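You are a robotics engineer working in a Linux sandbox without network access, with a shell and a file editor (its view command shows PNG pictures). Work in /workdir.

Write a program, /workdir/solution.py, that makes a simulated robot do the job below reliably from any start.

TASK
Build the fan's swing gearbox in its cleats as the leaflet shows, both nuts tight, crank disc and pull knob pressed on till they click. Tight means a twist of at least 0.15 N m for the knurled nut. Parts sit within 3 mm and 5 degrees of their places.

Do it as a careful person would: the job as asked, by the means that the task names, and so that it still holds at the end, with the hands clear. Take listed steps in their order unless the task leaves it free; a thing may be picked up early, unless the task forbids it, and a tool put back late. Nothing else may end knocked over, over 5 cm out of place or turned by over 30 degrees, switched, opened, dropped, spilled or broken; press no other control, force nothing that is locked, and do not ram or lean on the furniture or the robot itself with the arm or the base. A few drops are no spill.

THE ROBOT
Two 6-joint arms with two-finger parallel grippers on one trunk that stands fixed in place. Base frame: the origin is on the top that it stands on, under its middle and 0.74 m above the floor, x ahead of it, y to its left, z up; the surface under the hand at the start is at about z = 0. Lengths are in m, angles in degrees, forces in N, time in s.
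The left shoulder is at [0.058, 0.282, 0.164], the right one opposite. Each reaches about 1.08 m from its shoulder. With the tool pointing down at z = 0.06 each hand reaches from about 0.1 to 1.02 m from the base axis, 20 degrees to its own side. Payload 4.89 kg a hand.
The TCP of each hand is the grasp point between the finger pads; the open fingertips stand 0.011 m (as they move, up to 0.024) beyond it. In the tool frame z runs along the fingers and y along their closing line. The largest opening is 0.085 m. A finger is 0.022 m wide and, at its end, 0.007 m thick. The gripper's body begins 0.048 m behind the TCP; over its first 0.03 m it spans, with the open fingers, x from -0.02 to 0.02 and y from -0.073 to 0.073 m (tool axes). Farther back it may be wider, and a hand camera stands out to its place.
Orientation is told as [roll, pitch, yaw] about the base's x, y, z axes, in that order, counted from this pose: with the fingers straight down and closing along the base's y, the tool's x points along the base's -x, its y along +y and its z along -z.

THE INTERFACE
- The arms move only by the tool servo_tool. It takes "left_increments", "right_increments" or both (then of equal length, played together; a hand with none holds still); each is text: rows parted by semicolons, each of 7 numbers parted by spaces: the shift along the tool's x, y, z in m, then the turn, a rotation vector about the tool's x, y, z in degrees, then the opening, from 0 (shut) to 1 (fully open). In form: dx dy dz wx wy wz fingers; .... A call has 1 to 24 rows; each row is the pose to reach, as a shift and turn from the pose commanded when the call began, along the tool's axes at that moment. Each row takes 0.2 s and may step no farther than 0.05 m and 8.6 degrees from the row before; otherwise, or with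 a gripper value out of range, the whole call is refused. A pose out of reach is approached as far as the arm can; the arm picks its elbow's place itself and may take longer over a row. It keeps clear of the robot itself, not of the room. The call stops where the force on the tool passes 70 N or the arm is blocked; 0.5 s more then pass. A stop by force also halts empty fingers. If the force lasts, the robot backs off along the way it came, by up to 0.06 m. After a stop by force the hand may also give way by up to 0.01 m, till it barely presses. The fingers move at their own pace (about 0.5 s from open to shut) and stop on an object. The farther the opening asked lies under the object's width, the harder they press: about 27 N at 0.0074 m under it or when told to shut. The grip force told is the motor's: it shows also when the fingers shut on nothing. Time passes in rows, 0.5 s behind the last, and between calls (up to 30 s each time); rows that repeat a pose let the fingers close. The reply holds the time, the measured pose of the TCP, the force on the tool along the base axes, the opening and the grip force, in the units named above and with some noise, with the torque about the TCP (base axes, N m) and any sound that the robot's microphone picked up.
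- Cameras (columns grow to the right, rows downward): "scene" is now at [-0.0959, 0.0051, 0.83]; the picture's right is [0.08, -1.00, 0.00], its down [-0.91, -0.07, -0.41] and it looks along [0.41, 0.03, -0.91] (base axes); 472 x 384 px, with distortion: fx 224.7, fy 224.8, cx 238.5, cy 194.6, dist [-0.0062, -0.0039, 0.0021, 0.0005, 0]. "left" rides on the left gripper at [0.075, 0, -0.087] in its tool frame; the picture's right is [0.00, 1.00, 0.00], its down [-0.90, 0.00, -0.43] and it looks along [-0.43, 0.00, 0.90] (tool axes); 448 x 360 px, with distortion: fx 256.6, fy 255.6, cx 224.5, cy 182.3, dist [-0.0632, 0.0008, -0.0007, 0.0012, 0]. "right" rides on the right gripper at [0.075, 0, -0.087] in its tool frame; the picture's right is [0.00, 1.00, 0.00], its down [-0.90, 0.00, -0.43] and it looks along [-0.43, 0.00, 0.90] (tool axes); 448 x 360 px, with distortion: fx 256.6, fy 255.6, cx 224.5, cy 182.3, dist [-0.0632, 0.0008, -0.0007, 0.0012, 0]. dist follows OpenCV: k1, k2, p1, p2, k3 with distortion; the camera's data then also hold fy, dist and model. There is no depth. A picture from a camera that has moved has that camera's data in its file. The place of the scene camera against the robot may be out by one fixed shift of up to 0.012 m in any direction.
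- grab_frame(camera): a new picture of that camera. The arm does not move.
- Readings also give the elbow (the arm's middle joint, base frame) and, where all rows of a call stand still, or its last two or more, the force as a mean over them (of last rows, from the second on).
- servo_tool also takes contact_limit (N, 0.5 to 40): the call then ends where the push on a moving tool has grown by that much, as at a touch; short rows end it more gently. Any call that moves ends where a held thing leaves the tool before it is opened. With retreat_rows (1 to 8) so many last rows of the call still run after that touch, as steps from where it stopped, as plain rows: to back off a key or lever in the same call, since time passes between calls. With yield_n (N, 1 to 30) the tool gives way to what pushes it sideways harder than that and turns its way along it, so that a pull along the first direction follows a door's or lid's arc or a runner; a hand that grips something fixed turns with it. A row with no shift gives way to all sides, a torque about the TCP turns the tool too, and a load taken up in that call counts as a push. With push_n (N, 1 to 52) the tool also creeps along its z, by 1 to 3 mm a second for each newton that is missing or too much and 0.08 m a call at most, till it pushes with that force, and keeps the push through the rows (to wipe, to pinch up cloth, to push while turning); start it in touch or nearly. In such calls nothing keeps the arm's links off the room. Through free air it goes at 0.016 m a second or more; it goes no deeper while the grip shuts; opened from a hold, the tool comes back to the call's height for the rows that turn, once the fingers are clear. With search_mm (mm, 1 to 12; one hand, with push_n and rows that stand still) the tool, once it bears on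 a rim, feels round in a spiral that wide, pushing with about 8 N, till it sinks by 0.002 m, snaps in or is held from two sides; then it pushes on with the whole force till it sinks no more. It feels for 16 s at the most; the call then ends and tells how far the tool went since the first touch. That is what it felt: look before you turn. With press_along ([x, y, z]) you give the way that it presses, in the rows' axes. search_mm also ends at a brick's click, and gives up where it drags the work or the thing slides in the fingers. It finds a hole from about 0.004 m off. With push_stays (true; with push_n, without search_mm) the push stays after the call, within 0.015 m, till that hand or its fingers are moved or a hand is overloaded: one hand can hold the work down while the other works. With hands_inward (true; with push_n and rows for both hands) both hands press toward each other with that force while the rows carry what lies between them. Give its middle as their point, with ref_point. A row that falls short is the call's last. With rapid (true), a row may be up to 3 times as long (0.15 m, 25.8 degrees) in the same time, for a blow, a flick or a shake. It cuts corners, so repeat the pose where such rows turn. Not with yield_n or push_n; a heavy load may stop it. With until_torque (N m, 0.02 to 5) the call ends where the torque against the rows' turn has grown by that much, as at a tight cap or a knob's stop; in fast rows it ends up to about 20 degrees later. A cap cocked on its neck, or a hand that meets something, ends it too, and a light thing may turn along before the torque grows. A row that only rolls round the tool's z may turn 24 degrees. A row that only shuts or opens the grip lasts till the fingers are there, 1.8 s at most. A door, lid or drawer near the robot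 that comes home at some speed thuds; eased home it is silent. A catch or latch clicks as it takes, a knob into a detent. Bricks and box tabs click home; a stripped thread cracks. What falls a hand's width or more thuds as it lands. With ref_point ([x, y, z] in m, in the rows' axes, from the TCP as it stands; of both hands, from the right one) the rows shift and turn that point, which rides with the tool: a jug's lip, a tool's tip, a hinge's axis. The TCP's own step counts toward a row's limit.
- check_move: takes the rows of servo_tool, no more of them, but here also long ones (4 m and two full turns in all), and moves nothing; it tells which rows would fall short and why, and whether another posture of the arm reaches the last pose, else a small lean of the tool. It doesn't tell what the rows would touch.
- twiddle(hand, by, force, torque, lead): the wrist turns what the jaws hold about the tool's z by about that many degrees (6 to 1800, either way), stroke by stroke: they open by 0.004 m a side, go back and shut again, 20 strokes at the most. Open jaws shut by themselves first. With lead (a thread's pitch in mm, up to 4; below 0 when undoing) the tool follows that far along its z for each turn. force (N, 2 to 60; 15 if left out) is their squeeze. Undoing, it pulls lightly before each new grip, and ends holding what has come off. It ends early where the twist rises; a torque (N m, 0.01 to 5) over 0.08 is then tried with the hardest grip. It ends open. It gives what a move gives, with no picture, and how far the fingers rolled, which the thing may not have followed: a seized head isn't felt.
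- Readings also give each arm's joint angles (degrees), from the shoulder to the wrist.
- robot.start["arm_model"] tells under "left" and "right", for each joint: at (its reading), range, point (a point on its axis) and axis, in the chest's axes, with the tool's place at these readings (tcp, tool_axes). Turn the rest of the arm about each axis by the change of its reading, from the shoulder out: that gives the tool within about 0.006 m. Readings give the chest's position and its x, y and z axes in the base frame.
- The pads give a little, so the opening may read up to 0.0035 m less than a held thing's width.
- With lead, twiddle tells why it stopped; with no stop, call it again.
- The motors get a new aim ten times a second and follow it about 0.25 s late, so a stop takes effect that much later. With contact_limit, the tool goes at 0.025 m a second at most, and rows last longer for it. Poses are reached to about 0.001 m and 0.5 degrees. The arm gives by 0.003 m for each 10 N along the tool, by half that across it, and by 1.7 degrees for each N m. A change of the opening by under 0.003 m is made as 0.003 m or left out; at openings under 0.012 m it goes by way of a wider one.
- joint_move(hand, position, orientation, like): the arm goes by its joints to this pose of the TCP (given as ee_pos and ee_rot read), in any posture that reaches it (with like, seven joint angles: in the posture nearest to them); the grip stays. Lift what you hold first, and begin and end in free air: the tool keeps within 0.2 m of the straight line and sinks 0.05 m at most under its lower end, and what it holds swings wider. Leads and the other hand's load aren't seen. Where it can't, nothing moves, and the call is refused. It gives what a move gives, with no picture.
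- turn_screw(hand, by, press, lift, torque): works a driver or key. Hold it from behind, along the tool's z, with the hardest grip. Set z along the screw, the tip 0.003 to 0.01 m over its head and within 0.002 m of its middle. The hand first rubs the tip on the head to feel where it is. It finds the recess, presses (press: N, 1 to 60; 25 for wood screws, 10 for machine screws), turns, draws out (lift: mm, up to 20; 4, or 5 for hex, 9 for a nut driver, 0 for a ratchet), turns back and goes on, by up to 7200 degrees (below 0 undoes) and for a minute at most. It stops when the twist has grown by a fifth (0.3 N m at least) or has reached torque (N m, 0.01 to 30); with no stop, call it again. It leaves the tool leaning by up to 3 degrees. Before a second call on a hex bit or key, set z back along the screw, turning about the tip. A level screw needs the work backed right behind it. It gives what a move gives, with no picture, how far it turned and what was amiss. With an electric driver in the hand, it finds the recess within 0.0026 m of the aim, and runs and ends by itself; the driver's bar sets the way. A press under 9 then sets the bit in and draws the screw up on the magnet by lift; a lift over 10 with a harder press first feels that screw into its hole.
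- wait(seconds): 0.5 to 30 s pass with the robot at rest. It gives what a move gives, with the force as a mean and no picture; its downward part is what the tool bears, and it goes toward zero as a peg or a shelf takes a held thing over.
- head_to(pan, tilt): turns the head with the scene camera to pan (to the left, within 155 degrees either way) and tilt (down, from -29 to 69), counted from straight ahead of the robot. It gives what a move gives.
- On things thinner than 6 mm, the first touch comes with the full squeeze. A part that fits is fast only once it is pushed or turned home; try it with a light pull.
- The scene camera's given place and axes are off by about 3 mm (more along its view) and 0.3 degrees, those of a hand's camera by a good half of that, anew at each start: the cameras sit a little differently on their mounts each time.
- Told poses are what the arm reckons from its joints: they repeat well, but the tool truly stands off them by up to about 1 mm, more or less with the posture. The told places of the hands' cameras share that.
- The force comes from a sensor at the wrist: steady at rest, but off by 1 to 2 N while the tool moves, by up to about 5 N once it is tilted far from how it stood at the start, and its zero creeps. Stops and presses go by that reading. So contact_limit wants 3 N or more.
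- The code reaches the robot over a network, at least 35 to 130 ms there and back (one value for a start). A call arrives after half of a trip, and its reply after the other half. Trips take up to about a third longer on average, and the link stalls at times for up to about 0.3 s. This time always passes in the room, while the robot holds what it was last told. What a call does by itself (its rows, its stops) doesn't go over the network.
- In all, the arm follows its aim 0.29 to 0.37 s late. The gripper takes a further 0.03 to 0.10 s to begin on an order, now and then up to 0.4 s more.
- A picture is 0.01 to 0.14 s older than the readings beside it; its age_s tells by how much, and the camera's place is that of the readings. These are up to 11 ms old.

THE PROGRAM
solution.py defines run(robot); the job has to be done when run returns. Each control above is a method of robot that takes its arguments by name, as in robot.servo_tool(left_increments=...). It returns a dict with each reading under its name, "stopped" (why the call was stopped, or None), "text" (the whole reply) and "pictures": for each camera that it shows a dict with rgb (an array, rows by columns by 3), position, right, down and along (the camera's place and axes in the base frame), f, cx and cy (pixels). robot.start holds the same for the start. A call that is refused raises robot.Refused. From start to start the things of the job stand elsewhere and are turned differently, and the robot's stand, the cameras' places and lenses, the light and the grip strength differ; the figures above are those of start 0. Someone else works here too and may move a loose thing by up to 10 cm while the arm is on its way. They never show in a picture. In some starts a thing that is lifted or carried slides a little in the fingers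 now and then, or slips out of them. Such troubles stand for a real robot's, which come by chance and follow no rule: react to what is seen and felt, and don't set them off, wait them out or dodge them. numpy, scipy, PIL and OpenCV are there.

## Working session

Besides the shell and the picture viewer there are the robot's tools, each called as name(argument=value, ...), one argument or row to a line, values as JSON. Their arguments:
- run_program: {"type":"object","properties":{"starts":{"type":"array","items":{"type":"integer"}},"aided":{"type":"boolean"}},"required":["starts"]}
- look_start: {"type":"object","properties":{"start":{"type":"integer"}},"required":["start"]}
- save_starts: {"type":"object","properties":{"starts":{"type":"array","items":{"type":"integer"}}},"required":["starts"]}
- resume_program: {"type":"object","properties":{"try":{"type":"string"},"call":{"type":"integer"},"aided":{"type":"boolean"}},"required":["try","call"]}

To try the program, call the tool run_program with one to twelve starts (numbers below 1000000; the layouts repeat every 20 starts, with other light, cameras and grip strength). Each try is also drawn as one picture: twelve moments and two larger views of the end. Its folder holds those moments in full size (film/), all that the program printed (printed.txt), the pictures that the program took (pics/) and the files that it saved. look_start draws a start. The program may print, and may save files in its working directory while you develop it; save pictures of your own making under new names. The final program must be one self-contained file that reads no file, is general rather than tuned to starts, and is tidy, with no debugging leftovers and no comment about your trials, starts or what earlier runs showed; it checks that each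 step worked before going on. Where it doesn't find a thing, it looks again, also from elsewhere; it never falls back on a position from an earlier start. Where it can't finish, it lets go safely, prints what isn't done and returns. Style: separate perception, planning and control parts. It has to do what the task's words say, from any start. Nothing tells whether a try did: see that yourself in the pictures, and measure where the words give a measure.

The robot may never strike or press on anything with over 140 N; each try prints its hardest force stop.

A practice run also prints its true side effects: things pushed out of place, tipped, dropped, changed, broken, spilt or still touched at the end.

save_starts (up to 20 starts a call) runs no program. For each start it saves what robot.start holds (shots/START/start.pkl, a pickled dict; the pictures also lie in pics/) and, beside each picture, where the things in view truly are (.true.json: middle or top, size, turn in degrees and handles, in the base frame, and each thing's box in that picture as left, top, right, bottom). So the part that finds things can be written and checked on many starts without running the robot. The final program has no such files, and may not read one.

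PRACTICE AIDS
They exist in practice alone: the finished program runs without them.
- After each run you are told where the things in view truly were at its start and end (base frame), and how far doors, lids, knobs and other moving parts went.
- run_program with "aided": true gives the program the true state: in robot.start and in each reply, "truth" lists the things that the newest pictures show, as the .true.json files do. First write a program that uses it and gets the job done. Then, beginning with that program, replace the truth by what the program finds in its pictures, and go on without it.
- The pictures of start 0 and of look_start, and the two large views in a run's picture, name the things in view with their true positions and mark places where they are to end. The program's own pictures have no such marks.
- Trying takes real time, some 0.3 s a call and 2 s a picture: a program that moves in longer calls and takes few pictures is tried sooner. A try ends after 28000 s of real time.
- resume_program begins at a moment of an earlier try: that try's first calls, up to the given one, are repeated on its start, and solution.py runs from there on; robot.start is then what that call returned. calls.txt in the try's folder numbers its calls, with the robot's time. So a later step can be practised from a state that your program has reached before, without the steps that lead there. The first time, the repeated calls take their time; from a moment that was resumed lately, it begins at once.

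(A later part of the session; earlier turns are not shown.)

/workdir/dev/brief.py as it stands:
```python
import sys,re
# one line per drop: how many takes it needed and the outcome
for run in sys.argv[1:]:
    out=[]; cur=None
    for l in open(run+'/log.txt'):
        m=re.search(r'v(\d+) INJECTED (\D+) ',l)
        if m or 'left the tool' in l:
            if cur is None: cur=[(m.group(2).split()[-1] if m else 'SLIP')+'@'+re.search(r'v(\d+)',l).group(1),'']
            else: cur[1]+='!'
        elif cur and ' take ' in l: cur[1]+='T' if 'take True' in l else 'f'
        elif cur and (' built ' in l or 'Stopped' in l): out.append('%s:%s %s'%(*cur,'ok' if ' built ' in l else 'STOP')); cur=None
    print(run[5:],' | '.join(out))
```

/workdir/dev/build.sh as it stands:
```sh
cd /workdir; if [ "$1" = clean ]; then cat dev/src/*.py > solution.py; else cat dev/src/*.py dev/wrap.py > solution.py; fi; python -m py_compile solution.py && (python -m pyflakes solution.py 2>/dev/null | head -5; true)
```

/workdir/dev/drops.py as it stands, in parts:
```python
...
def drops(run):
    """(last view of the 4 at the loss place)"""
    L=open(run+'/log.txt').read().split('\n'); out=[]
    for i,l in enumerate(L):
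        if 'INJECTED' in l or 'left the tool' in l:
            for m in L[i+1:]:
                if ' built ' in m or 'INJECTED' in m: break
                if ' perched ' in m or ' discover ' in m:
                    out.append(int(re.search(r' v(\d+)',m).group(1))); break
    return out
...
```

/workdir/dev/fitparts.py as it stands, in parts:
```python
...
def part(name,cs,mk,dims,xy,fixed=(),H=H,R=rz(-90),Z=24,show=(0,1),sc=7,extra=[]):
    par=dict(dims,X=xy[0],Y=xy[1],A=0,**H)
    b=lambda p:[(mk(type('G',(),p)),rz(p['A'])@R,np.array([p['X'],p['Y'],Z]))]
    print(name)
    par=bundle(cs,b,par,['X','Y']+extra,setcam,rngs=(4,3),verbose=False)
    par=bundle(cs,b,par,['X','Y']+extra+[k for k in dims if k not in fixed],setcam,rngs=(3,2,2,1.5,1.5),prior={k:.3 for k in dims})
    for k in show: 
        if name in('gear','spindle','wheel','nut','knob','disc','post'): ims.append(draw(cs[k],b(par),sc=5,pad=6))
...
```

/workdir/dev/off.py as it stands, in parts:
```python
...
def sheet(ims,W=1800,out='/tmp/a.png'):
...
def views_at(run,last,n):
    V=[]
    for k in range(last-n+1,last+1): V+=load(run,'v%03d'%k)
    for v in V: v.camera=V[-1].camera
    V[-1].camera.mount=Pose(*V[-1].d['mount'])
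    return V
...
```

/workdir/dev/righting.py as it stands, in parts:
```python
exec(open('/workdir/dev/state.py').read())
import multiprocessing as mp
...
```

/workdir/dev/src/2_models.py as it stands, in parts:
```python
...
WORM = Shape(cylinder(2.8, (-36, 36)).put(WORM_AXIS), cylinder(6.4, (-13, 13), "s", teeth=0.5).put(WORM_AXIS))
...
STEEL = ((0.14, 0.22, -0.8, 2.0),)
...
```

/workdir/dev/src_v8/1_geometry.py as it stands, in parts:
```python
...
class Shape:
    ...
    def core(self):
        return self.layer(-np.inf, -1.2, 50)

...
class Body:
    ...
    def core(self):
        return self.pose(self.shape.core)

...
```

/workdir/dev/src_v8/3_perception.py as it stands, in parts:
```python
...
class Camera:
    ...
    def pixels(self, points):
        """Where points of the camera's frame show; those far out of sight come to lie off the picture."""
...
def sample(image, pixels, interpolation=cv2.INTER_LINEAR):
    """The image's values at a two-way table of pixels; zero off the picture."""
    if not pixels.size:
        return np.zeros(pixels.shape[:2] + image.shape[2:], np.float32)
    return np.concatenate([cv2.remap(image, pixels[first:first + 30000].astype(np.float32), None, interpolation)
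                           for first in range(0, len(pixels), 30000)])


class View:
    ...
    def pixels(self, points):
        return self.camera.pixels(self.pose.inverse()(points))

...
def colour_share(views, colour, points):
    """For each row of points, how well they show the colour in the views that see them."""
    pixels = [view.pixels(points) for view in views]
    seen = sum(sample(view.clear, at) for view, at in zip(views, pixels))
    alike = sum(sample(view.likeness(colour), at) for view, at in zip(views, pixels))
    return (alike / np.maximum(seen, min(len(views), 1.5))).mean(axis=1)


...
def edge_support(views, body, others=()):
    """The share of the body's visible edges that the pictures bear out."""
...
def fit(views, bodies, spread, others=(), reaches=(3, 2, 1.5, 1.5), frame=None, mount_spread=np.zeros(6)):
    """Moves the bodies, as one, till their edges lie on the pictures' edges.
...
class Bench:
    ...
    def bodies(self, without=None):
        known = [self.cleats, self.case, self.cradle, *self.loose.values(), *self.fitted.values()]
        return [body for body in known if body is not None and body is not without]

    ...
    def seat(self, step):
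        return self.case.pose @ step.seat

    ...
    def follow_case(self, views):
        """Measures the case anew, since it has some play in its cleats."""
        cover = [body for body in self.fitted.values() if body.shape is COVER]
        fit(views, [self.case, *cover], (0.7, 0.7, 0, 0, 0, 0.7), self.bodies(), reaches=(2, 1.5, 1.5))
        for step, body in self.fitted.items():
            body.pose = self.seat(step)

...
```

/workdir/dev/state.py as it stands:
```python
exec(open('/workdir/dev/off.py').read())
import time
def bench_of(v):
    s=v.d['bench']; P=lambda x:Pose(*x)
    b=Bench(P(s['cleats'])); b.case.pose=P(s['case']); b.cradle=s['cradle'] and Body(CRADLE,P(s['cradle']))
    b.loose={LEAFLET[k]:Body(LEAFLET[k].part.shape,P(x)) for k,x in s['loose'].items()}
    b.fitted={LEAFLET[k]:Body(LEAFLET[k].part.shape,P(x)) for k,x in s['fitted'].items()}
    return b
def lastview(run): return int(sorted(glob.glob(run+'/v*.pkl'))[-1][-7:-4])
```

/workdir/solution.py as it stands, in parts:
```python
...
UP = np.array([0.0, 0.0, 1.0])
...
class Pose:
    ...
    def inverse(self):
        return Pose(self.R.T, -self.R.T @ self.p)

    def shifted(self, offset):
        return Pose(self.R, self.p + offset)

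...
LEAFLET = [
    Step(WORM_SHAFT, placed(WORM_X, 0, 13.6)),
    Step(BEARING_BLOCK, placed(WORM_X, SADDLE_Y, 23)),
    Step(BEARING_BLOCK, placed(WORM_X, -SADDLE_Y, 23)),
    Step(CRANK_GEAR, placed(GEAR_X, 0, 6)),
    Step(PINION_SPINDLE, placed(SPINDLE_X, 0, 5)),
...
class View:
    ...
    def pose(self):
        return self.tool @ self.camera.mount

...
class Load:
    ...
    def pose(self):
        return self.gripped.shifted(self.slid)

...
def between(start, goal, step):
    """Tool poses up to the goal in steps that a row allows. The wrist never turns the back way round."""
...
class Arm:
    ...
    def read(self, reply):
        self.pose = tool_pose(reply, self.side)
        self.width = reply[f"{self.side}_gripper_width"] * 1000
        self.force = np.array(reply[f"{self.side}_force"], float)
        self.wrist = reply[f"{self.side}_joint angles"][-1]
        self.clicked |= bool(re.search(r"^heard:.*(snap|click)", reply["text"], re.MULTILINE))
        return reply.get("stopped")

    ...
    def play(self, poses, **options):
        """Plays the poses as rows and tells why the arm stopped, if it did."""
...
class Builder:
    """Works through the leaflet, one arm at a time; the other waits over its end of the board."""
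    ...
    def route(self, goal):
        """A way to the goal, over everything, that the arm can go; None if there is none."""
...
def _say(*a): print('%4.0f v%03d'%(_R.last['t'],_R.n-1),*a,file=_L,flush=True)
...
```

```bash
cd /workdir; cat > dev/inject_any.py <<'E'

# ---- development only: drops parts anywhere on their way, on purpose
_done=set(); _rng=np.random.default_rng(); _first=_rng.integers(0,7)
_lower=Builder.lower
def _inj(s,st,goal):
    i=LEAFLET.index(st)
    if i not in _done:
        _done.add(i)
        if i>=_first and _rng.random()<(0.25 if i in(8,9) else 0.6):
            a=s.arm; way=s.route(goal.shifted((st.part.lead+11)*UP)@s.held.pose.inverse()); w=a.width
            poses=[p for x,y in zip((a.aim,*way),way) for p in between(x,y,20)]
            n=int(_rng.integers(1,len(poses))); poses=poses[:n+2]; poses+=poses[-1:]*2
            if len(poses)>24: a.play(poses[:-24]); n-=len(poses)-24; poses=poses[-24:]
            rows=a.rows(poses); key=list(rows)[0]; R=rows[key].split(';')
            R=R[:n]+[r.rsplit(' ',1)[0]+' %.3f'%min(1,(w+8)/85) for r in R[n:]]
            try: a.read(a.robot.servo_tool(**{key:';'.join(R)})); a.aim=a.pose; a.opening=min(85,w+8)
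            except a.robot.Refused as e: _say('refused',e)
            _say('INJECTED',st.part.name,'%d'%n)
    return _lower(s,st,goal)
Builder.lower=_inj
E
sh dev/build.sh; cat dev/inject_any.py >> solution.py; python -m py_compile solution.py
```

```text
(no output)
```

run_program(
  starts=[40,41,42,43,44,45,46,47,48,49,50,51],
  aided=true,
)

```text
start 40: the program ran to its end; ended at 1491 s after 1172 calls; force stops 0; side effects: none; picture: runs/032_start40/film.png
truly, at the start (base frame, m): worm shaft middle [0.227, 0.085, 0.039], turned -90.0 degrees; bearing block middle [0.207, 0.15, 0.03], turned -90.0 degrees; bearing block middle [0.262, 0.15, 0.03], turned -90.0 degrees; large crank gear middle [0.322, 0.09, 0.047], turned -90.0 degrees; pinion spindle middle [0.327, 0.16, 0.05], turned -90.0 degrees; worm wheel middle [0.217, 0.22, 0.032], turned -90.0 degrees; clutch ring middle [0.287, 0.22, 0.028], turned -90.0 degrees; gearbox cover middle [0.317, -0.185, 0.039], turned -90.0 degrees; knurled nut middle [0.207, -0.285, 0.031], turned -90.0 degrees; knurled nut middle [0.267, -0.285, 0.031], turned -90.0 degrees; crank disc middle [0.217, -0.16, 0.035], turned -90.0 degrees; pull knob middle [0.217, -0.22, 0.04], turned -90.0 degrees; leaflet middle [0.599, -0.051, 0.133], turned -91.0 degrees; blue job board middle [0.327, -0.035, 0.02], turned -90.0 degrees; gear case middle [0.242, -0.035, 0.05], turned -90.0 degrees
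truly, at the end (base frame, m): worm shaft middle [0.241, -0.003, 0.044], turned -90.0 degrees; bearing block middle [0.223, -0.003, 0.053], turned -90.0 degrees; bearing block middle [0.261, -0.003, 0.053], turned -90.0 degrees; large crank gear middle [0.242, -0.053, 0.053], turned -91.0 degrees; pinion spindle middle [0.242, -0.024, 0.055], turned -88.0 degrees; worm wheel middle [0.242, -0.025, 0.047], turned -87.0 degrees; clutch ring middle [0.242, -0.024, 0.058], turned -81.0 degrees; gearbox cover middle [0.376, -0.108, 0.039], turned 89.0 degrees; knurled nut middle [0.207, -0.285, 0.031], turned -90.0 degrees; knurled nut middle [0.267, -0.285, 0.031], turned -90.0 degrees; crank disc middle [0.217, -0.16, 0.035], turned -90.0 degrees; pull knob middle [0.217, -0.22, 0.04], turned -90.0 degrees; blue work shorts middle [0.49, -0.547, 0.004], its own corners (two of the hem, then the upper outer ends) [[0.254, -0.363, 0.002], [0.253, -0.374, 0.008], [0.731, -0.492, 0.007], [0.731, -0.488, -0.002]], the middle of its top edge [0.73, -0.687, 0.0], 53% lying open; leaflet middle [0.599, -0.051, 0.133], turned -91.0 degrees; blue job board middle [0.327, -0.035, 0.02], turned -90.0 degrees; gear case middle [0.242, -0.034, 0.05], turned -90.0 degrees
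Stopped: the cover would not go on.
Not done: cover, knurled nut, knurled nut, crank disc, pull knob.
 real 2138 cpu 118

start 41: the program ran to its end; ended at 764 s after 831 calls; force stops 0; side effects: worm wheel on the floor; picture: runs/032_start41/film.png
truly, at the start (base frame, m): worm shaft middle [0.227, 0.185, 0.039], turned -90.0 degrees; bearing block middle [0.207, 0.25, 0.03], turned -90.0 degrees; bearing block middle [0.262, 0.25, 0.03], turned -90.0 degrees; large crank gear middle [0.322, 0.19, 0.047], turned -90.0 degrees; pinion spindle middle [0.327, 0.26, 0.05], turned -90.0 degrees; worm wheel middle [0.217, 0.32, 0.032], turned -90.0 degrees; clutch ring middle [0.287, 0.32, 0.028], turned -90.0 degrees; gearbox cover middle [0.317, -0.085, 0.039], turned -90.0 degrees; knurled nut middle [0.207, -0.185, 0.031], turned -90.0 degrees; knurled nut middle [0.267, -0.185, 0.031], turned -90.0 degrees; crank disc middle [0.217, -0.06, 0.035], turned -90.0 degrees; pull knob middle [0.217, -0.12, 0.04], turned -90.0 degrees; leaflet middle [0.601, 0.048, 0.133], turned -91.0 degrees; blue job board middle [0.327, 0.065, 0.02], turned -90.0 degrees; gear case middle [0.242, 0.065, 0.05], turned -90.0 degrees
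truly, at the end (base frame, m): worm shaft middle [0.242, 0.096, 0.044], turned -90.0 degrees; bearing block middle [0.223, 0.097, 0.053], turned -90.0 degrees; bearing block middle [0.261, 0.096, 0.053], turned -90.0 degrees; large crank gear middle [0.242, 0.047, 0.053], turned -90.0 degrees; pinion spindle middle [0.242, 0.075, 0.055], turned -90.0 degrees; clutch ring middle [0.287, 0.32, 0.028], turned -90.0 degrees; gearbox cover middle [0.317, -0.085, 0.039], turned -90.0 degrees; knurled nut middle [0.207, -0.185, 0.031], turned -90.0 degrees; knurled nut middle [0.267, -0.185, 0.031], turned -90.0 degrees; crank disc middle [0.217, -0.06, 0.035], turned -90.0 degrees; pull knob middle [0.217, -0.12, 0.04], turned -90.0 degrees; blue work shorts middle [0.49, -0.447, 0.004], its own corners (two of the hem, then the upper outer ends) [[0.254, -0.263, 0.002], [0.253, -0.274, 0.008], [0.731, -0.392, 0.007], [0.731, -0.388, -0.002]], the middle of its top edge [0.73, -0.587, 0.0], 53% lying open; leaflet middle [0.601, 0.048, 0.133], turned -91.0 degrees; blue job board middle [0.327, 0.065, 0.02], turned -90.0 degrees; gear case middle [0.242, 0.065, 0.05], turned -90.0 degrees
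Stopped: the worm wheel was not found.
Not done: worm wheel, clutch ring, cover, knurled nut, knurled nut, crank disc, pull knob.
 real 901 cpu 118

start 42: the program ran to its end; ended at 2016 s after 1205 calls; force stops 0; side effects: none; picture: runs/032_start42/film.png
truly, at the start (base frame, m): worm shaft middle [0.227, 0.135, 0.039], turned -90.0 degrees; bearing block middle [0.207, 0.2, 0.03], turned -90.0 degrees; bearing block middle [0.262, 0.2, 0.03], turned -90.0 degrees; large crank gear middle [0.322, 0.14, 0.047], turned -90.0 degrees; pinion spindle middle [0.327, 0.21, 0.05], turned -90.0 degrees; worm wheel middle [0.217, 0.27, 0.032], turned -90.0 degrees; clutch ring middle [0.287, 0.27, 0.028], turned -90.0 degrees; gearbox cover middle [0.317, -0.135, 0.039], turned -90.0 degrees; knurled nut middle [0.207, -0.235, 0.031], turned -90.0 degrees; knurled nut middle [0.267, -0.235, 0.031], turned -90.0 degrees; crank disc middle [0.217, -0.11, 0.035], turned -90.0 degrees; pull knob middle [0.217, -0.17, 0.04], turned -90.0 degrees; leaflet middle [0.602, 0.016, 0.133], turned -90.0 degrees; blue job board middle [0.327, 0.015, 0.02], turned -90.0 degrees; gear case middle [0.242, 0.015, 0.05], turned -90.0 degrees
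truly, at the end (base frame, m): worm shaft middle [0.242, 0.047, 0.044], turned -90.0 degrees; gearbox cover middle [0.242, 0.016, 0.051], turned -90.0 degrees; knurled nut middle [0.243, 0.07, 0.072], turned -122.0 degrees; knurled nut middle [0.242, -0.04, 0.072], turned -121.0 degrees; crank disc middle [0.242, -0.002, 0.077], turned -90.0 degrees; pull knob middle [0.242, 0.026, 0.086], turned 98.0 degrees; blue work shorts middle [0.49, -0.496, 0.004], its own corners (two of the hem, then the upper outer ends) [[0.254, -0.313, 0.002], [0.253, -0.324, 0.008], [0.731, -0.442, 0.007], [0.731, -0.438, -0.002]], the middle of its top edge [0.731, -0.637, 0.0], 53% lying open; leaflet middle [0.602, 0.016, 0.133], turned -90.0 degrees; blue job board middle [0.327, 0.015, 0.02], turned -90.0 degrees; gear case middle [0.242, 0.015, 0.05], turned -90.0 degrees
The gearbox is built.
 real 2483 cpu 308

start 43: the program ran to its end; ended at 1759 s after 1550 calls; force stops 0; side effects: none; picture: runs/032_start43/film.png
truly, at the start (base frame, m): worm shaft middle [0.177, 0.135, 0.039], turned -90.0 degrees; bearing block middle [0.157, 0.2, 0.03], turned -90.0 degrees; bearing block middle [0.212, 0.2, 0.03], turned -90.0 degrees; large crank gear middle [0.272, 0.14, 0.047], turned -90.0 degrees; pinion spindle middle [0.277, 0.21, 0.05], turned -90.0 degrees; clutch ring middle [0.237, 0.27, 0.028], turned -90.0 degrees; gearbox cover middle [0.267, -0.135, 0.039], turned -90.0 degrees; knurled nut middle [0.157, -0.235, 0.031], turned -90.0 degrees; knurled nut middle [0.217, -0.235, 0.031], turned -90.0 degrees; crank disc middle [0.167, -0.11, 0.035], turned -90.0 degrees; pull knob middle [0.167, -0.17, 0.04], turned -90.0 degrees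; leaflet middle [0.547, 0.015, 0.133], turned -90.0 degrees; blue job board middle [0.277, 0.015, 0.02], turned -90.0 degrees; gear case middle [0.192, 0.015, 0.05], turned -90.0 degrees
truly, at the end (base frame, m): worm shaft middle [0.192, 0.047, 0.044], turned -90.0 degrees; bearing block middle [0.174, 0.047, 0.053], turned -90.0 degrees; large crank gear middle [0.192, -0.003, 0.053], turned -90.0 degrees; worm wheel middle [0.192, 0.025, 0.047], turned -89.0 degrees; clutch ring middle [0.192, 0.025, 0.058], turned -65.0 degrees; gearbox cover middle [0.193, 0.016, 0.051], turned -90.0 degrees; knurled nut middle [0.193, 0.07, 0.072], turned -127.0 degrees; knurled nut middle [0.193, -0.04, 0.072], turned -124.0 degrees; crank disc middle [0.193, -0.003, 0.077], turned -91.0 degrees; pull knob middle [0.193, 0.026, 0.086], turned -90.0 degrees; blue work shorts middle [0.44, -0.497, 0.004], its own corners (two of the hem, then the upper outer ends) [[0.204, -0.313, 0.002], [0.203, -0.324, 0.008], [0.681, -0.442, 0.007], [0.681, -0.438, -0.002]], the middle of its top edge [0.68, -0.637, 0.0], 53% lying open; leaflet middle [0.547, 0.015, 0.133], turned -90.0 degrees; blue job board middle [0.277, 0.015, 0.02], turned -90.0 degrees
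The gearbox is built.
 real 2184 cpu 235

start 44: the program ran to its end; ended at 2183 s after 1586 calls; force stops 0; side effects: none; picture: runs/032_start44/film.png
truly, at the start (base frame, m): worm shaft middle [0.227, 0.085, 0.039], turned -90.0 degrees; bearing block middle [0.207, 0.15, 0.03], turned -90.0 degrees; bearing block middle [0.262, 0.15, 0.03], turned -90.0 degrees; large crank gear middle [0.322, 0.09, 0.047], turned -90.0 degrees; pinion spindle middle [0.327, 0.16, 0.05], turned -90.0 degrees; worm wheel middle [0.217, 0.22, 0.032], turned -90.0 degrees; clutch ring middle [0.287, 0.22, 0.028], turned -90.0 degrees; gearbox cover middle [0.317, -0.185, 0.039], turned -90.0 degrees; knurled nut middle [0.207, -0.285, 0.031], turned -90.0 degrees; knurled nut middle [0.267, -0.285, 0.031], turned -90.0 degrees; crank disc middle [0.217, -0.16, 0.035], turned -90.0 degrees; pull knob middle [0.217, -0.22, 0.04], turned -90.0 degrees; leaflet middle [0.597, -0.035, 0.133], turned -90.0 degrees; blue job board middle [0.327, -0.035, 0.02], turned -90.0 degrees; gear case middle [0.242, -0.035, 0.05], turned -90.0 degrees; blue work shorts middle [0.49, -0.547, 0.004], its own corners (two of the hem, then the upper outer ends) [[0.254, -0.363, 0.002], [0.253, -0.374, 0.008], [0.731, -0.492, 0.007], [0.731, -0.488, -0.002]], the middle of its top edge [0.73, -0.687, 0.0], 53% lying open
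truly, at the end (base frame, m): worm shaft middle [0.242, -0.003, 0.044], turned -90.0 degrees; gearbox cover middle [0.242, -0.035, 0.051], turned -91.0 degrees; knurled nut middle [0.242, 0.02, 0.072], turned -123.0 degrees; knurled nut middle [0.242, -0.09, 0.072], turned -121.0 degrees; crank disc middle [0.242, -0.053, 0.077], turned -90.0 degrees; pull knob middle [0.242, -0.025, 0.086], turned 100.0 degrees; blue work shorts middle [0.49, -0.547, 0.004], its own corners (two of the hem, then the upper outer ends) [[0.254, -0.363, 0.002], [0.253, -0.374, 0.008], [0.731, -0.492, 0.007], [0.731, -0.488, -0.002]], the middle of its top edge [0.73, -0.687, 0.0], 53% lying open; leaflet middle [0.597, -0.035, 0.133], turned -90.0 degrees; blue job board middle [0.327, -0.035, 0.02], turned -90.0 degrees; gear case middle [0.242, -0.035, 0.05], turned -90.0 degrees
The gearbox is built.
 real 2601 cpu 410

start 45: the program ran to its end; ended at 366 s after 249 calls; force stops 0; side effects: none; picture: runs/032_start45/film.png
truly, at the start (base frame, m): worm shaft middle [0.177, 0.135, 0.039], turned -90.0 degrees; bearing block middle [0.157, 0.2, 0.03], turned -90.0 degrees; bearing block middle [0.212, 0.2, 0.03], turned -90.0 degrees; large crank gear middle [0.272, 0.14, 0.047], turned -90.0 degrees; pinion spindle middle [0.277, 0.21, 0.05], turned -90.0 degrees; clutch ring middle [0.237, 0.27, 0.028], turned -90.0 degrees; gearbox cover middle [0.267, -0.135, 0.039], turned -90.0 degrees; knurled nut middle [0.157, -0.235, 0.031], turned -90.0 degrees; knurled nut middle [0.217, -0.235, 0.031], turned -90.0 degrees; crank disc middle [0.167, -0.11, 0.035], turned -90.0 degrees; pull knob middle [0.167, -0.17, 0.04], turned -90.0 degrees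; leaflet middle [0.547, 0.015, 0.133], turned -90.0 degrees; blue job board middle [0.277, 0.015, 0.02], turned -90.0 degrees; gear case middle [0.192, 0.015, 0.05], turned -90.0 degrees
truly, at the end (base frame, m): worm shaft middle [0.192, 0.046, 0.044], turned -89.0 degrees; bearing block middle [0.159, 0.082, 0.029], turned -101.0 degrees; bearing block middle [0.211, 0.047, 0.053], turned -90.0 degrees; large crank gear middle [0.272, 0.14, 0.047], turned -90.0 degrees; pinion spindle middle [0.277, 0.21, 0.05], turned -90.0 degrees; worm wheel middle [0.167, 0.27, 0.032], turned -90.0 degrees; clutch ring middle [0.237, 0.27, 0.028], turned -90.0 degrees; gearbox cover middle [0.267, -0.135, 0.039], turned -90.0 degrees; knurled nut middle [0.157, -0.235, 0.031], turned -90.0 degrees; knurled nut middle [0.217, -0.235, 0.031], turned -90.0 degrees; crank disc middle [0.167, -0.11, 0.035], turned -90.0 degrees; pull knob middle [0.167, -0.17, 0.04], turned -90.0 degrees; blue work shorts middle [0.44, -0.497, 0.004], its own corners (two of the hem, then the upper outer ends) [[0.204, -0.313, 0.002], [0.203, -0.324, 0.008], [0.681, -0.442, 0.007], [0.681, -0.438, -0.002]], the middle of its top edge [0.68, -0.637, 0.0], 53% lying open; leaflet middle [0.547, 0.015, 0.133], turned -90.0 degrees; blue job board middle [0.277, 0.015, 0.02], turned -90.0 degrees
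Stopped: the bearing block cannot be taken where it lies.
Not done: bearing block, large crank gear, pinion spindle, worm wheel, clutch ring, cover, knurled nut, knurled nut, crank disc, pull knob.
 real 468 cpu 74

start 46: the program ran to its end; ended at 450 s after 298 calls; force stops 0; side effects: none; picture: runs/032_start46/film.png
truly, at the start (base frame, m): worm shaft middle [0.227, 0.085, 0.039], turned -90.0 degrees; bearing block middle [0.207, 0.15, 0.03], turned -90.0 degrees; bearing block middle [0.262, 0.15, 0.03], turned -90.0 degrees; large crank gear middle [0.322, 0.09, 0.047], turned -90.0 degrees; pinion spindle middle [0.327, 0.16, 0.05], turned -90.0 degrees; worm wheel middle [0.217, 0.22, 0.032], turned -90.0 degrees; clutch ring middle [0.287, 0.22, 0.028], turned -90.0 degrees; gearbox cover middle [0.317, -0.185, 0.039], turned -90.0 degrees; knurled nut middle [0.207, -0.285, 0.031], turned -90.0 degrees; knurled nut middle [0.267, -0.285, 0.031], turned -90.0 degrees; crank disc middle [0.217, -0.16, 0.035], turned -90.0 degrees; pull knob middle [0.217, -0.22, 0.04], turned -90.0 degrees; leaflet middle [0.597, -0.035, 0.133], turned -90.0 degrees; blue job board middle [0.327, -0.035, 0.02], turned -90.0 degrees; gear case middle [0.242, -0.035, 0.05], turned -90.0 degrees; blue work shorts middle [0.49, -0.547, 0.004], its own corners (two of the hem, then the upper outer ends) [[0.254, -0.363, 0.002], [0.253, -0.374, 0.008], [0.731, -0.492, 0.007], [0.731, -0.488, -0.002]], the middle of its top edge [0.73, -0.687, 0.0], 53% lying open
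truly, at the end (base frame, m): worm shaft middle [0.242, -0.003, 0.044], turned -90.0 degrees; bearing block middle [0.207, 0.15, 0.03], turned -90.0 degrees; bearing block middle [0.262, 0.15, 0.03], turned -90.0 degrees; large crank gear middle [0.322, 0.09, 0.047], turned -90.0 degrees; pinion spindle middle [0.327, 0.16, 0.05], turned -90.0 degrees; worm wheel middle [0.217, 0.22, 0.032], turned -90.0 degrees; clutch ring middle [0.287, 0.22, 0.028], turned -90.0 degrees; gearbox cover middle [0.317, -0.185, 0.039], turned -90.0 degrees; knurled nut middle [0.207, -0.285, 0.031], turned -90.0 degrees; knurled nut middle [0.267, -0.285, 0.031], turned -90.0 degrees; crank disc middle [0.217, -0.16, 0.035], turned -90.0 degrees; pull knob middle [0.217, -0.22, 0.04], turned -90.0 degrees; blue work shorts middle [0.49, -0.547, 0.004], its own corners (two of the hem, then the upper outer ends) [[0.254, -0.363, 0.002], [0.253, -0.374, 0.008], [0.731, -0.492, 0.007], [0.731, -0.488, -0.002]], the middle of its top edge [0.73, -0.687, 0.0], 53% lying open; leaflet middle [0.597, -0.035, 0.133], turned -90.0 degrees; blue job board middle [0.327, -0.035, 0.02], turned -90.0 degrees; gear case middle [0.242, -0.035, 0.05], turned -90.0 degrees
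Stopped: the worm shaft was not found.
Not done: worm shaft, bearing block, bearing block, large crank gear, pinion spindle, worm wheel, clutch ring, cover, knurled nut, knurled nut, crank disc, pull knob.
 real 596 cpu 140

start 47: the program ran to its end; ended at 1855 s after 1396 calls; force stops 0; side effects: none; picture: runs/032_start47/film.png
truly, at the start (base frame, m): worm shaft middle [0.227, 0.085, 0.039], turned -90.0 degrees; bearing block middle [0.207, 0.15, 0.03], turned -90.0 degrees; bearing block middle [0.262, 0.15, 0.03], turned -90.0 degrees; large crank gear middle [0.322, 0.09, 0.047], turned -90.0 degrees; pinion spindle middle [0.327, 0.16, 0.05], turned -90.0 degrees; worm wheel middle [0.217, 0.22, 0.032], turned -90.0 degrees; clutch ring middle [0.287, 0.22, 0.028], turned -90.0 degrees; gearbox cover middle [0.317, -0.185, 0.039], turned -90.0 degrees; knurled nut middle [0.207, -0.285, 0.031], turned -90.0 degrees; knurled nut middle [0.267, -0.285, 0.031], turned -90.0 degrees; crank disc middle [0.217, -0.16, 0.035], turned -90.0 degrees; pull knob middle [0.217, -0.22, 0.04], turned -90.0 degrees; leaflet middle [0.597, -0.035, 0.133], turned -90.0 degrees; blue job board middle [0.327, -0.035, 0.02], turned -90.0 degrees
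truly, at the end (base frame, m): worm shaft middle [0.241, -0.003, 0.044], turned -89.0 degrees; bearing block middle [0.26, -0.003, 0.053], turned -89.0 degrees; bearing block middle [0.223, -0.003, 0.053], turned -89.0 degrees; large crank gear middle [0.242, -0.052, 0.053], turned -89.0 degrees; pinion spindle middle [0.242, -0.024, 0.055], turned -90.0 degrees; worm wheel middle [0.242, -0.025, 0.047], turned -88.0 degrees; clutch ring middle [0.242, -0.025, 0.058], turned -92.0 degrees; gearbox cover middle [0.242, -0.034, 0.051], turned -90.0 degrees; knurled nut middle [0.242, 0.02, 0.072], turned -124.0 degrees; knurled nut middle [0.242, -0.09, 0.072], turned -125.0 degrees; crank disc middle [0.242, -0.052, 0.077], turned -91.0 degrees; pull knob middle [0.242, -0.024, 0.086], turned -87.0 degrees; blue work shorts middle [0.49, -0.547, 0.004], its own corners (two of the hem, then the upper outer ends) [[0.254, -0.363, 0.002], [0.253, -0.374, 0.008], [0.731, -0.492, 0.007], [0.731, -0.488, -0.002]], the middle of its top edge [0.73, -0.687, 0.0], 53% lying open; leaflet middle [0.597, -0.035, 0.133], turned -90.0 degrees; blue job board middle [0.327, -0.035, 0.02], turned -90.0 degrees; gear case middle [0.242, -0.035, 0.05], turned -90.0 degrees
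The gearbox is built.
 real 2250 cpu 283

start 48: the program ran to its end; ended at 1874 s after 1445 calls; force stops 0; side effects: none; picture: runs/032_start48/film.png
truly, at the start (base frame, m): worm shaft middle [0.227, 0.085, 0.039], turned -90.0 degrees; bearing block middle [0.207, 0.15, 0.03], turned -90.0 degrees; bearing block middle [0.262, 0.15, 0.03], turned -90.0 degrees; large crank gear middle [0.322, 0.09, 0.047], turned -90.0 degrees; pinion spindle middle [0.327, 0.16, 0.05], turned -90.0 degrees; worm wheel middle [0.217, 0.22, 0.032], turned -90.0 degrees; clutch ring middle [0.287, 0.22, 0.028], turned -90.0 degrees; gearbox cover middle [0.317, -0.185, 0.039], turned -90.0 degrees; knurled nut middle [0.207, -0.285, 0.031], turned -90.0 degrees; knurled nut middle [0.267, -0.285, 0.031], turned -90.0 degrees; crank disc middle [0.217, -0.16, 0.035], turned -90.0 degrees; pull knob middle [0.217, -0.22, 0.04], turned -90.0 degrees; leaflet middle [0.597, -0.035, 0.133], turned -90.0 degrees; blue job board middle [0.327, -0.035, 0.02], turned -90.0 degrees
truly, at the end (base frame, m): worm shaft middle [0.243, -0.004, 0.044], turned -90.0 degrees; bearing block middle [0.261, -0.004, 0.053], turned -90.0 degrees; bearing block middle [0.223, -0.004, 0.053], turned -90.0 degrees; large crank gear middle [0.243, -0.053, 0.053], turned -89.0 degrees; pinion spindle middle [0.242, -0.025, 0.055], turned -90.0 degrees; worm wheel middle [0.242, -0.025, 0.047], turned -90.0 degrees; clutch ring middle [0.242, -0.025, 0.058], turned -90.0 degrees; gearbox cover middle [0.242, -0.035, 0.051], turned -90.0 degrees; knurled nut middle [0.242, 0.02, 0.072], turned -126.0 degrees; knurled nut middle [0.243, -0.09, 0.072], turned -122.0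 degrees; crank disc middle [0.243, -0.053, 0.077], turned -89.0 degrees; pull knob middle [0.242, -0.025, 0.086], turned 101.0 degrees; blue work shorts middle [0.49, -0.547, 0.004], its own corners (two of the hem, then the upper outer ends) [[0.254, -0.363, 0.002], [0.253, -0.374, 0.008], [0.731, -0.492, 0.007], [0.731, -0.488, -0.002]], the middle of its top edge [0.73, -0.687, 0.0], 53% lying open; leaflet middle [0.597, -0.035, 0.133], turned -90.0 degrees; blue job board middle [0.327, -0.035, 0.02], turned -90.0 degrees; gear case middle [0.242, -0.035, 0.05], turned -90.0 degrees
The gearbox is built.
 real 2170 cpu 284

start 49: the program ran to its end; ended at 1673 s after 1331 calls; force stops 0; side effects: none; picture: runs/032_start49/film.png
truly, at the start (base frame, m): worm shaft middle [0.227, 0.085, 0.039], turned -90.0 degrees; bearing block middle [0.207, 0.15, 0.03], turned -90.0 degrees; bearing block middle [0.262, 0.15, 0.03], turned -90.0 degrees; large crank gear middle [0.322, 0.09, 0.047], turned -90.0 degrees; pinion spindle middle [0.327, 0.16, 0.05], turned -90.0 degrees; worm wheel middle [0.217, 0.22, 0.032], turned -90.0 degrees; clutch ring middle [0.287, 0.22, 0.028], turned -90.0 degrees; gearbox cover middle [0.317, -0.185, 0.039], turned -90.0 degrees; knurled nut middle [0.207, -0.285, 0.031], turned -90.0 degrees; knurled nut middle [0.267, -0.285, 0.031], turned -90.0 degrees; crank disc middle [0.217, -0.16, 0.035], turned -90.0 degrees; pull knob middle [0.217, -0.22, 0.04], turned -90.0 degrees; leaflet middle [0.597, -0.035, 0.133], turned -90.0 degrees; blue job board middle [0.327, -0.035, 0.02], turned -90.0 degrees; gear case middle [0.242, -0.035, 0.05], turned -90.0 degrees
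truly, at the end (base frame, m): worm shaft middle [0.241, -0.004, 0.044], turned -90.0 degrees; large crank gear middle [0.242, -0.053, 0.053], turned -91.0 degrees; pinion spindle middle [0.242, -0.025, 0.055], turned -91.0 degrees; gearbox cover middle [0.242, -0.036, 0.051], turned -91.0 degrees; knurled nut middle [0.498, -0.081, 0.025], turned -173.0 degrees; knurled nut middle [0.241, -0.09, 0.072], turned -123.0 degrees; crank disc middle [0.217, -0.16, 0.035], turned -90.0 degrees; pull knob middle [0.217, -0.22, 0.04], turned -90.0 degrees; blue work shorts middle [0.49, -0.547, 0.004], its own corners (two of the hem, then the upper outer ends) [[0.254, -0.363, 0.002], [0.253, -0.374, 0.008], [0.731, -0.492, 0.007], [0.731, -0.488, -0.002]], the middle of its top edge [0.73, -0.687, 0.0], 53% lying open; leaflet middle [0.597, -0.035, 0.133], turned -90.0 degrees; blue job board middle [0.327, -0.035, 0.02], turned -90.0 degrees; gear case middle [0.242, -0.035, 0.05], turned -91.0 degrees
Stopped: the knurled nut would not go on.
Not done: knurled nut, crank disc, pull knob.
 real 2043 cpu 316

start 50: the program ran to its end; ended at 454 s after 314 calls; force stops 0; side effects: none; picture: runs/032_start50/film.png
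truly, at the start (base frame, m): worm shaft middle [0.227, 0.085, 0.039], turned -90.0 degrees; bearing block middle [0.207, 0.15, 0.03], turned -90.0 degrees; bearing block middle [0.262, 0.15, 0.03], turned -90.0 degrees; large crank gear middle [0.322, 0.09, 0.047], turned -90.0 degrees; pinion spindle middle [0.327, 0.16, 0.05], turned -90.0 degrees; worm wheel middle [0.217, 0.22, 0.032], turned -90.0 degrees; clutch ring middle [0.287, 0.22, 0.028], turned -90.0 degrees; gearbox cover middle [0.317, -0.185, 0.039], turned -90.0 degrees; knurled nut middle [0.207, -0.285, 0.031], turned -90.0 degrees; knurled nut middle [0.267, -0.285, 0.031], turned -90.0 degrees; crank disc middle [0.217, -0.16, 0.035], turned -90.0 degrees; pull knob middle [0.217, -0.22, 0.04], turned -90.0 degrees; leaflet middle [0.597, -0.035, 0.133], turned -90.0 degrees; blue job board middle [0.327, -0.035, 0.02], turned -90.0 degrees
truly, at the end (base frame, m): worm shaft middle [0.241, -0.003, 0.044], turned -90.0 degrees; bearing block middle [0.239, 0.109, 0.029], turned -62.0 degrees; bearing block middle [0.261, -0.004, 0.053], turned -90.0 degrees; large crank gear middle [0.322, 0.09, 0.047], turned -90.0 degrees; pinion spindle middle [0.327, 0.16, 0.05], turned -90.0 degrees; worm wheel middle [0.217, 0.22, 0.032], turned -90.0 degrees; clutch ring middle [0.287, 0.22, 0.028], turned -90.0 degrees; gearbox cover middle [0.317, -0.185, 0.039], turned -90.0 degrees; knurled nut middle [0.207, -0.285, 0.031], turned -90.0 degrees; knurled nut middle [0.267, -0.285, 0.031], turned -90.0 degrees; crank disc middle [0.217, -0.16, 0.035], turned -90.0 degrees; pull knob middle [0.217, -0.22, 0.04], turned -90.0 degrees; blue work shorts middle [0.49, -0.547, 0.004], its own corners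 (two of the hem, then the upper outer ends) [[0.254, -0.363, 0.002], [0.253, -0.374, 0.008], [0.731, -0.492, 0.007], [0.731, -0.488, -0.002]], the middle of its top edge [0.73, -0.687, 0.0], 53% lying open; leaflet middle [0.597, -0.035, 0.133], turned -90.0 degrees; blue job board middle [0.327, -0.035, 0.02], turned -90.0 degrees; gear case middle [0.242, -0.035, 0.05], turned -90.0 degrees
Stopped: the bearing block cannot be taken where it lies.
Not done: bearing block, large crank gear, pinion spindle, worm wheel, clutch ring, cover, knurled nut, knurled nut, crank disc, pull knob.
 real 575 cpu 100

start 51: the program ran to its end; ended at 2855 s after 1936 calls; force stops 0; side effects: none; picture: runs/032_start51/film.png
truly, at the start (base frame, m): worm shaft middle [0.227, 0.085, 0.039], turned -90.0 degrees; bearing block middle [0.207, 0.15, 0.03], turned -90.0 degrees; bearing block middle [0.262, 0.15, 0.03], turned -90.0 degrees; large crank gear middle [0.322, 0.09, 0.047], turned -90.0 degrees; pinion spindle middle [0.327, 0.16, 0.05], turned -90.0 degrees; worm wheel middle [0.217, 0.22, 0.032], turned -90.0 degrees; clutch ring middle [0.287, 0.22, 0.028], turned -90.0 degrees; gearbox cover middle [0.317, -0.185, 0.039], turned -90.0 degrees; knurled nut middle [0.207, -0.285, 0.031], turned -90.0 degrees; knurled nut middle [0.267, -0.285, 0.031], turned -90.0 degrees; crank disc middle [0.217, -0.16, 0.035], turned -90.0 degrees; pull knob middle [0.217, -0.22, 0.04], turned -90.0 degrees; leaflet middle [0.597, -0.035, 0.133], turned -90.0 degrees; blue job board middle [0.327, -0.035, 0.02], turned -90.0 degrees
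truly, at the end (base frame, m): worm shaft middle [0.242, -0.004, 0.044], turned -90.0 degrees; large crank gear middle [0.243, -0.053, 0.053], turned -103.0 degrees; pinion spindle middle [0.242, -0.025, 0.055], turned -92.0 degrees; gearbox cover middle [0.243, -0.035, 0.051], turned -90.0 degrees; knurled nut middle [0.242, 0.02, 0.072], turned -122.0 degrees; knurled nut middle [0.242, -0.09, 0.072], turned -118.0 degrees; crank disc middle [0.243, -0.053, 0.077], turned -91.0 degrees; pull knob middle [0.242, -0.025, 0.086], turned -25.0 degrees; blue work shorts middle [0.49, -0.547, 0.004], its own corners (two of the hem, then the upper outer ends) [[0.254, -0.363, 0.002], [0.253, -0.374, 0.008], [0.731, -0.492, 0.007], [0.731, -0.488, -0.002]], the middle of its top edge [0.73, -0.687, 0.0], 53% lying open; leaflet middle [0.597, -0.035, 0.133], turned -90.0 degrees; blue job board middle [0.327, -0.035, 0.02], turned -90.0 degrees; gear case middle [0.242, -0.035, 0.05], turned -90.0 degrees
The gearbox is built.
 real 3163 cpu 595
```

```bash
cd /workdir; python dev/brief.py runs/032_*; for s in 40 45 46 50; do echo == $s; tac runs/032_start$s/log.txt | sed '/INJECTED/q' | tac | grep -v "slid True 0.00\|>> servo.*heard" | cut -c1-190 | head -22; done
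```

```text
032_start40 ring@084:T ok | cover@110:TTTTTTTTT STOP
032_start41 wheel@084: STOP
032_start42 block@044:TTT ok | gear@080:T ok | wheel@116:TTTTT ok | knob@217:TT ok
032_start43 gear@054: ok | ring@087:T ok | cover@113:TT ok | disc@174:TT ok
032_start44 block@044:T ok | gear@077:TT ok | ring@128:T ok | cover@154:T ok | nut@180:T ok | disc@227:TT ok | knob@258:!fTT ok
032_start45 block@044: STOP
032_start46 
032_start47 gear@054:T ok | wheel@090:TT ok | ring@121:T ok | disc@188:TT ok | knob@222:TT ok
032_start48 ring@084:T ok | cover@110:TT ok | nut@141:T ok | disc@188:T ok | knob@214:TT ok
032_start49 ring@126:TT ok | nut@190:ffffffff STOP
032_start50 block@034:T ok | block@060: STOP
032_start51 block@034:T ok | block@060:TT ok | gear@091:TT ok | spindle@122:T ok | wheel@148:TTT ok | ring@184:fT ok | SLIP@217:fT!TT ok | nut@282:T ok | disc@311:TT ok | knob@342:TT ok
== 40
 606 v110 INJECTED cover 9
 606 v110 lower False call 480
 609 v110 put_aside None call 483
 619 v113 misfit cover None case [-0.1 -0.2] 0.2  TRUE [334, -73] z24 yaw -93 tilt 180
 631 v117 misfit cover None case [-0.1 -0.2] 0.2  TRUE [334, -73] z24 yaw -93 tilt 180
 642 v121   perched cover [333.5 -72.8  39.3] tilt 179 yaw -141 e0.77 m2.17 merit 2.48 1 False  TRUE [334, -73] z24 yaw -93 tilt 180
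 642 v121 discover {'cover7': [334, -70]} gone []
 674 v124   perched cover [333.4 -72.7  39.5] tilt 180 yaw -109 e0.82 m2.27 merit 2.60 1 False  TRUE [334, -73] z24 yaw -93 tilt 180
 674 v124 confirm cover 3 [333.4 -72.5  24.5] yaw 87.2 tilt 0.0 e0.51 c0.71 b0.87 TRUE [334, -73] z24 yaw -93 tilt 180
 712 v126   load d [ 0.1  0.  -0. ] [ 0.  -0.2  0.1] e0.55 est [333.6 -73.1  24.9] yaw 87.3 tilt 0.2  TRUE [334, -74] z24 yaw -93 tilt 180
 715 v126 take True cover yaw 87 -> -90 lean 0 -> 0 hold [ 0.   0.  33.1] grip 58/18 sp 12 cost 5.9 w 58.0 call 541
 730 v128   descend True foot [ 1.7 -1.  33.7] F [ 2.1  0.5 -0.1]
 732 v129   slid False 0.00 m-0.02 est [239.  -37.3  69. ] yaw -89.5 tilt 1.1  TRUE [240, -39] z79 yaw 90 tilt 171
 732 v129 lower False call 554
 746 v129 put_aside None call 561
 756 v132 confirm cover 3 [375.6 -86.8  24.6] yaw 90.6 tilt 0.0 e0.51 c0.58 b0.80 TRUE [376, -87] z24 yaw 90 tilt 180
 777 v134   load d [ 0.1  0.  -0. ] [ 0.1 -0.   0.1] e0.54 est [377.  -86.2  25. ] yaw 90.5 tilt 0.4  TRUE [377, -87] z24 yaw 90 tilt 180
 780 v134 take True cover yaw -89 -> 90 lean 0 -> 0 hold [ 0.   0.  33.1] grip 58/18 sp 12 cost 6.0 w 58.0 call 588
 787 v136   slid True 0.25 m0.76 est [239.5 -35.2  80.2] yaw -89.7 tilt 0.3  TRUE [240, -35] z80 yaw -90 tilt 180
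 793 v136   descend True foot [-0.1  0.7 37.1] F [ 0.9 -0.5  2.1]
 794 v137   slid True -2.37 m0.61 est [241.6 -32.3  69. ] yaw -89.7 tilt 0.2  TRUE [242, -35] z68 yaw -90 tilt 179
 794 v137 lower False call 599
== 45
 252 v044 INJECTED bearing block 8
 252 v044 lower False call 188
 256 v044 put_aside None call 191
 266 v047 misfit bearing block None case [0.1 0.2] 0.1  TRUE [211, 47] z47 yaw -90 tilt 0
 279 v051 misfit bearing block None case [0.1 0.2] 0.0  TRUE [211, 47] z47 yaw -90 tilt 0
 290 v055   perched bearing block [159.   81.6  30.1] tilt 91 yaw 77 e0.75 m2.10 merit 2.51 1 True  TRUE [159, 82] z24 yaw -101 tilt 90
 290 v055 discover {'block2': [164, 81, 90]} gone []
 316 v058   perched bearing block [160.1  81.   30.5] tilt 107 yaw 75 e0.84 m2.04 merit 2.43 1 True  TRUE [159, 82] z24 yaw -101 tilt 90
 316 v058 confirm bearing block 3 [153.8  82.4  29.3] yaw 78.7 tilt 90.0 e0.67 c0.92 b0.63 TRUE [159, 82] z24 yaw -101 tilt 90
 346 v061   perched bearing block [160.   81.6  30.2] tilt 70 yaw 79 e0.80 m1.98 merit 2.37 1 True  TRUE [159, 82] z24 yaw -101 tilt 90
 346 v061 confirm bearing block 3 [153.2  82.8  29.1] yaw 79.8 tilt 90.0 e0.70 c0.87 b0.63 TRUE [159, 82] z24 yaw -101 tilt 90
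 366 v061 worm shaft, bearing block, Stopped: the bearing block cannot be taken where it lies.
Not done: bearing block, large crank gear, pinion spindle, worm wheel, clutch ring, cover, knurled nut, knurled nut, crank disc, pull knob.

== 46
  42 v010 discover {'cover7': [317, -185], 'gear3': [322, 90], 'disc10': [217, -160], 'knob11': [217, -220], 'nut8': [267, -285], 'nut9': [207, -285]} gone []
  65 v010 calib [242.1 -34.7  24.6] yaw -90.0 tilt 0.0 was z 23.2 [ 0.5  1.1 -0.7] 9
  97 v019 discover {'wheel5': [217, 220], 'shaft0': [227, 86], 'spindle4': [327, 160], 'ring6': [287, 220], 'block1': [262, 150], 'block2': [207, 150]} gone []
 117 v019 calib [242.  -34.9  24. ] yaw -90.0 tilt 0.0 was z 24.5 [-0.1 -1.2 -3.7] 9
 127 v022 confirm worm shaft 3 [226.8  85.1  32.8] yaw 90.0 tilt 0.0 e0.67 c0.39 b0.73 TRUE [227, 85] z33 yaw -90 tilt 0
 139 v024   load d [-0.1 -0.  -0. ] [ 0. -0. -0.] e0.70 est [226.9  85.2  32.8] yaw 89.9 tilt 0.1  TRUE [227, 85] z32 yaw -90 tilt 0
 141 v024 take True worm shaft yaw 90 -> 90 lean 0 -> 0 hold [ 0.   0.  16.8] grip 72/6.4 sp 11 cost 1.5 w 72.0 call 104
 150 v026   descend False foot [-32.   -0.3  13.8] F [-0.5  0.3  3. ]
 163 v029 misfit worm shaft None case [ 0.1 -0.2] -0.0  TRUE [242, -3] z38 yaw -90 tilt 0
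 174 v033 misfit worm shaft None case [-0.2  0. ] -0.0  TRUE [242, -3] z38 yaw -90 tilt 0
 184 v037   perched worm shaft [240.9  -2.4  43.3] tilt 25 yaw 80 e0.59 m1.56 merit 1.72 0 True  TRUE [242, -3] z38 yaw -90 tilt 0
 184 v037 discover {'shaft0': [238, -2, 25]} gone []
 203 v040   perched worm shaft [240.9  -3.   45.1] tilt 26 yaw 89 e0.62 m1.60 merit 1.78 0 True  TRUE [242, -3] z38 yaw -90 tilt 0
 203 v040 confirm worm shaft 3 None
 227 v045 discover {} gone []
 248 v050 discover {} gone []
 265 v055   perched worm shaft [240.7   0.2  37.3] tilt 11 yaw -87 e0.64 m1.59 merit 1.73 1 True  TRUE [242, -3] z38 yaw -90 tilt 0
 265 v055 discover {'shaft0': [240, 0, 11]} gone []
 290 v058   perched worm shaft [241.8  -3.9  39.6] tilt 10 yaw -92 e0.61 m1.54 merit 1.76 0 True  TRUE [242, -3] z38 yaw -90 tilt 0
 290 v058 confirm worm shaft 3 None
 318 v063   perched worm shaft [241.5  -2.3  43.9] tilt 6 yaw -93 e0.67 m1.64 merit 1.74 1 True  TRUE [242, -3] z38 yaw -90 tilt 0
 318 v063 discover {'shaft0': [242, -2, 6]} gone []
== 50
 345 v060 INJECTED bearing block 5
 345 v060 lower False call 253
 349 v060 put_aside None call 256
 359 v063 misfit bearing block None case [-0.1  0.2] -0.0  TRUE [261, -4] z47 yaw -90 tilt 0
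 371 v067 misfit bearing block None case [-0.1  0.3] -0.1  TRUE [261, -4] z47 yaw -90 tilt 0
 383 v071   perched bearing block [239.3 108.8  29.2] tilt 96 yaw 118 e0.75 m2.03 merit 2.44 1 True  TRUE [239, 109] z24 yaw -62 tilt 90
 383 v071 discover {'block2': [234, 106, 90]} gone []
 409 v074   perched bearing block [238.7 109.1  29.3] tilt 93 yaw 122 e0.77 m2.06 merit 2.47 1 True  TRUE [239, 109] z24 yaw -62 tilt 90
 409 v074 confirm bearing block 3 [233.9 106.5  29.3] yaw 119.6 tilt 90.0 e0.70 c0.90 b0.89 TRUE [239, 109] z24 yaw -62 tilt 90
 436 v077   perched bearing block [239.2 108.4  30.8] tilt 94 yaw -62 e0.75 m1.94 merit 2.31 1 True  TRUE [239, 109] z24 yaw -62 tilt 90
 436 v077 confirm bearing block 3 [234.5 105.8  29.3] yaw 119.3 tilt 90.0 e0.69 c0.80 b0.83 TRUE [239, 109] z24 yaw -62 tilt 90
 454 v077 worm shaft, bearing block, Stopped: the bearing block cannot be taken where it lies.
Not done: bearing block, large crank gear, pinion spindle, worm wheel, clutch ring, cover, knurled nut, knurled nut, crank disc, pull knob.
```

```bash
cd /workdir; cat > /tmp/t5.py <<'E'
exec(open('/workdir/dev/state.py').read())
ims=[]
for run,n,k in (('032_start46',29,3),('032_start46',33,4),('032_start47',29,3)):
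    V=views_at('runs/'+run,n,k); b=bench_of(V[-1]); st=LEAFLET[0]; b.loose.pop(st,None); b.follow_case(V)
    body=Body(WORM,b.seat(st)); fit(V,[body],(0.7,0.7,2,1,1,5),b.bodies())
    print(run,n,edge_support(V,body,b.bodies()),colour_share(V,STEEL,body.core[None]),(b.seat(st).inverse()@body.pose).p)
    for v in V[:3]:
        u=v.pixels(body.centre).astype(int); rgb=v.d['pic']['rgb']
        ims.append(cv2.resize(rgb[max(u[1]-70,0):u[1]+70,max(u[0]-70,0):u[0]+70][::-1,::-1,::-1].copy(),None,fx=3,fy=3,interpolation=cv2.INTER_CUBIC))
    print(np.median(sample(V[0].colours,V[0].pixels(body.core)[None])[0],axis=0))
sheet(ims,1300)
E
OMP_NUM_THREADS=1 python /tmp/t5.py; grep -h "misfit worm shaft" runs/03[012]*/log.txt | grep -v None | sed 's/.* e\(0...\) c\(....\).*/\1 \2/' | sort -k2 | head -8
```

```text
032_start46 29 0.7475785129019906 [0.15] [-0.48  0.    0.21]
[-0.15  0.44  0.62]
032_start46 33 0.7111435889178782 [0.17] [-0.49 -0.3   0.2 ]
[-0.09  0.2   0.37]
032_start47 29 0.7513873763012119 [0.67] [-0.18 -0.7   0.14]
[0.14 0.16 0.31]
0.70 0.33
0.76 0.54
0.78 0.56
0.72 0.57
0.76 0.59
0.76 0.59
0.75 0.60
0.79 0.60
```

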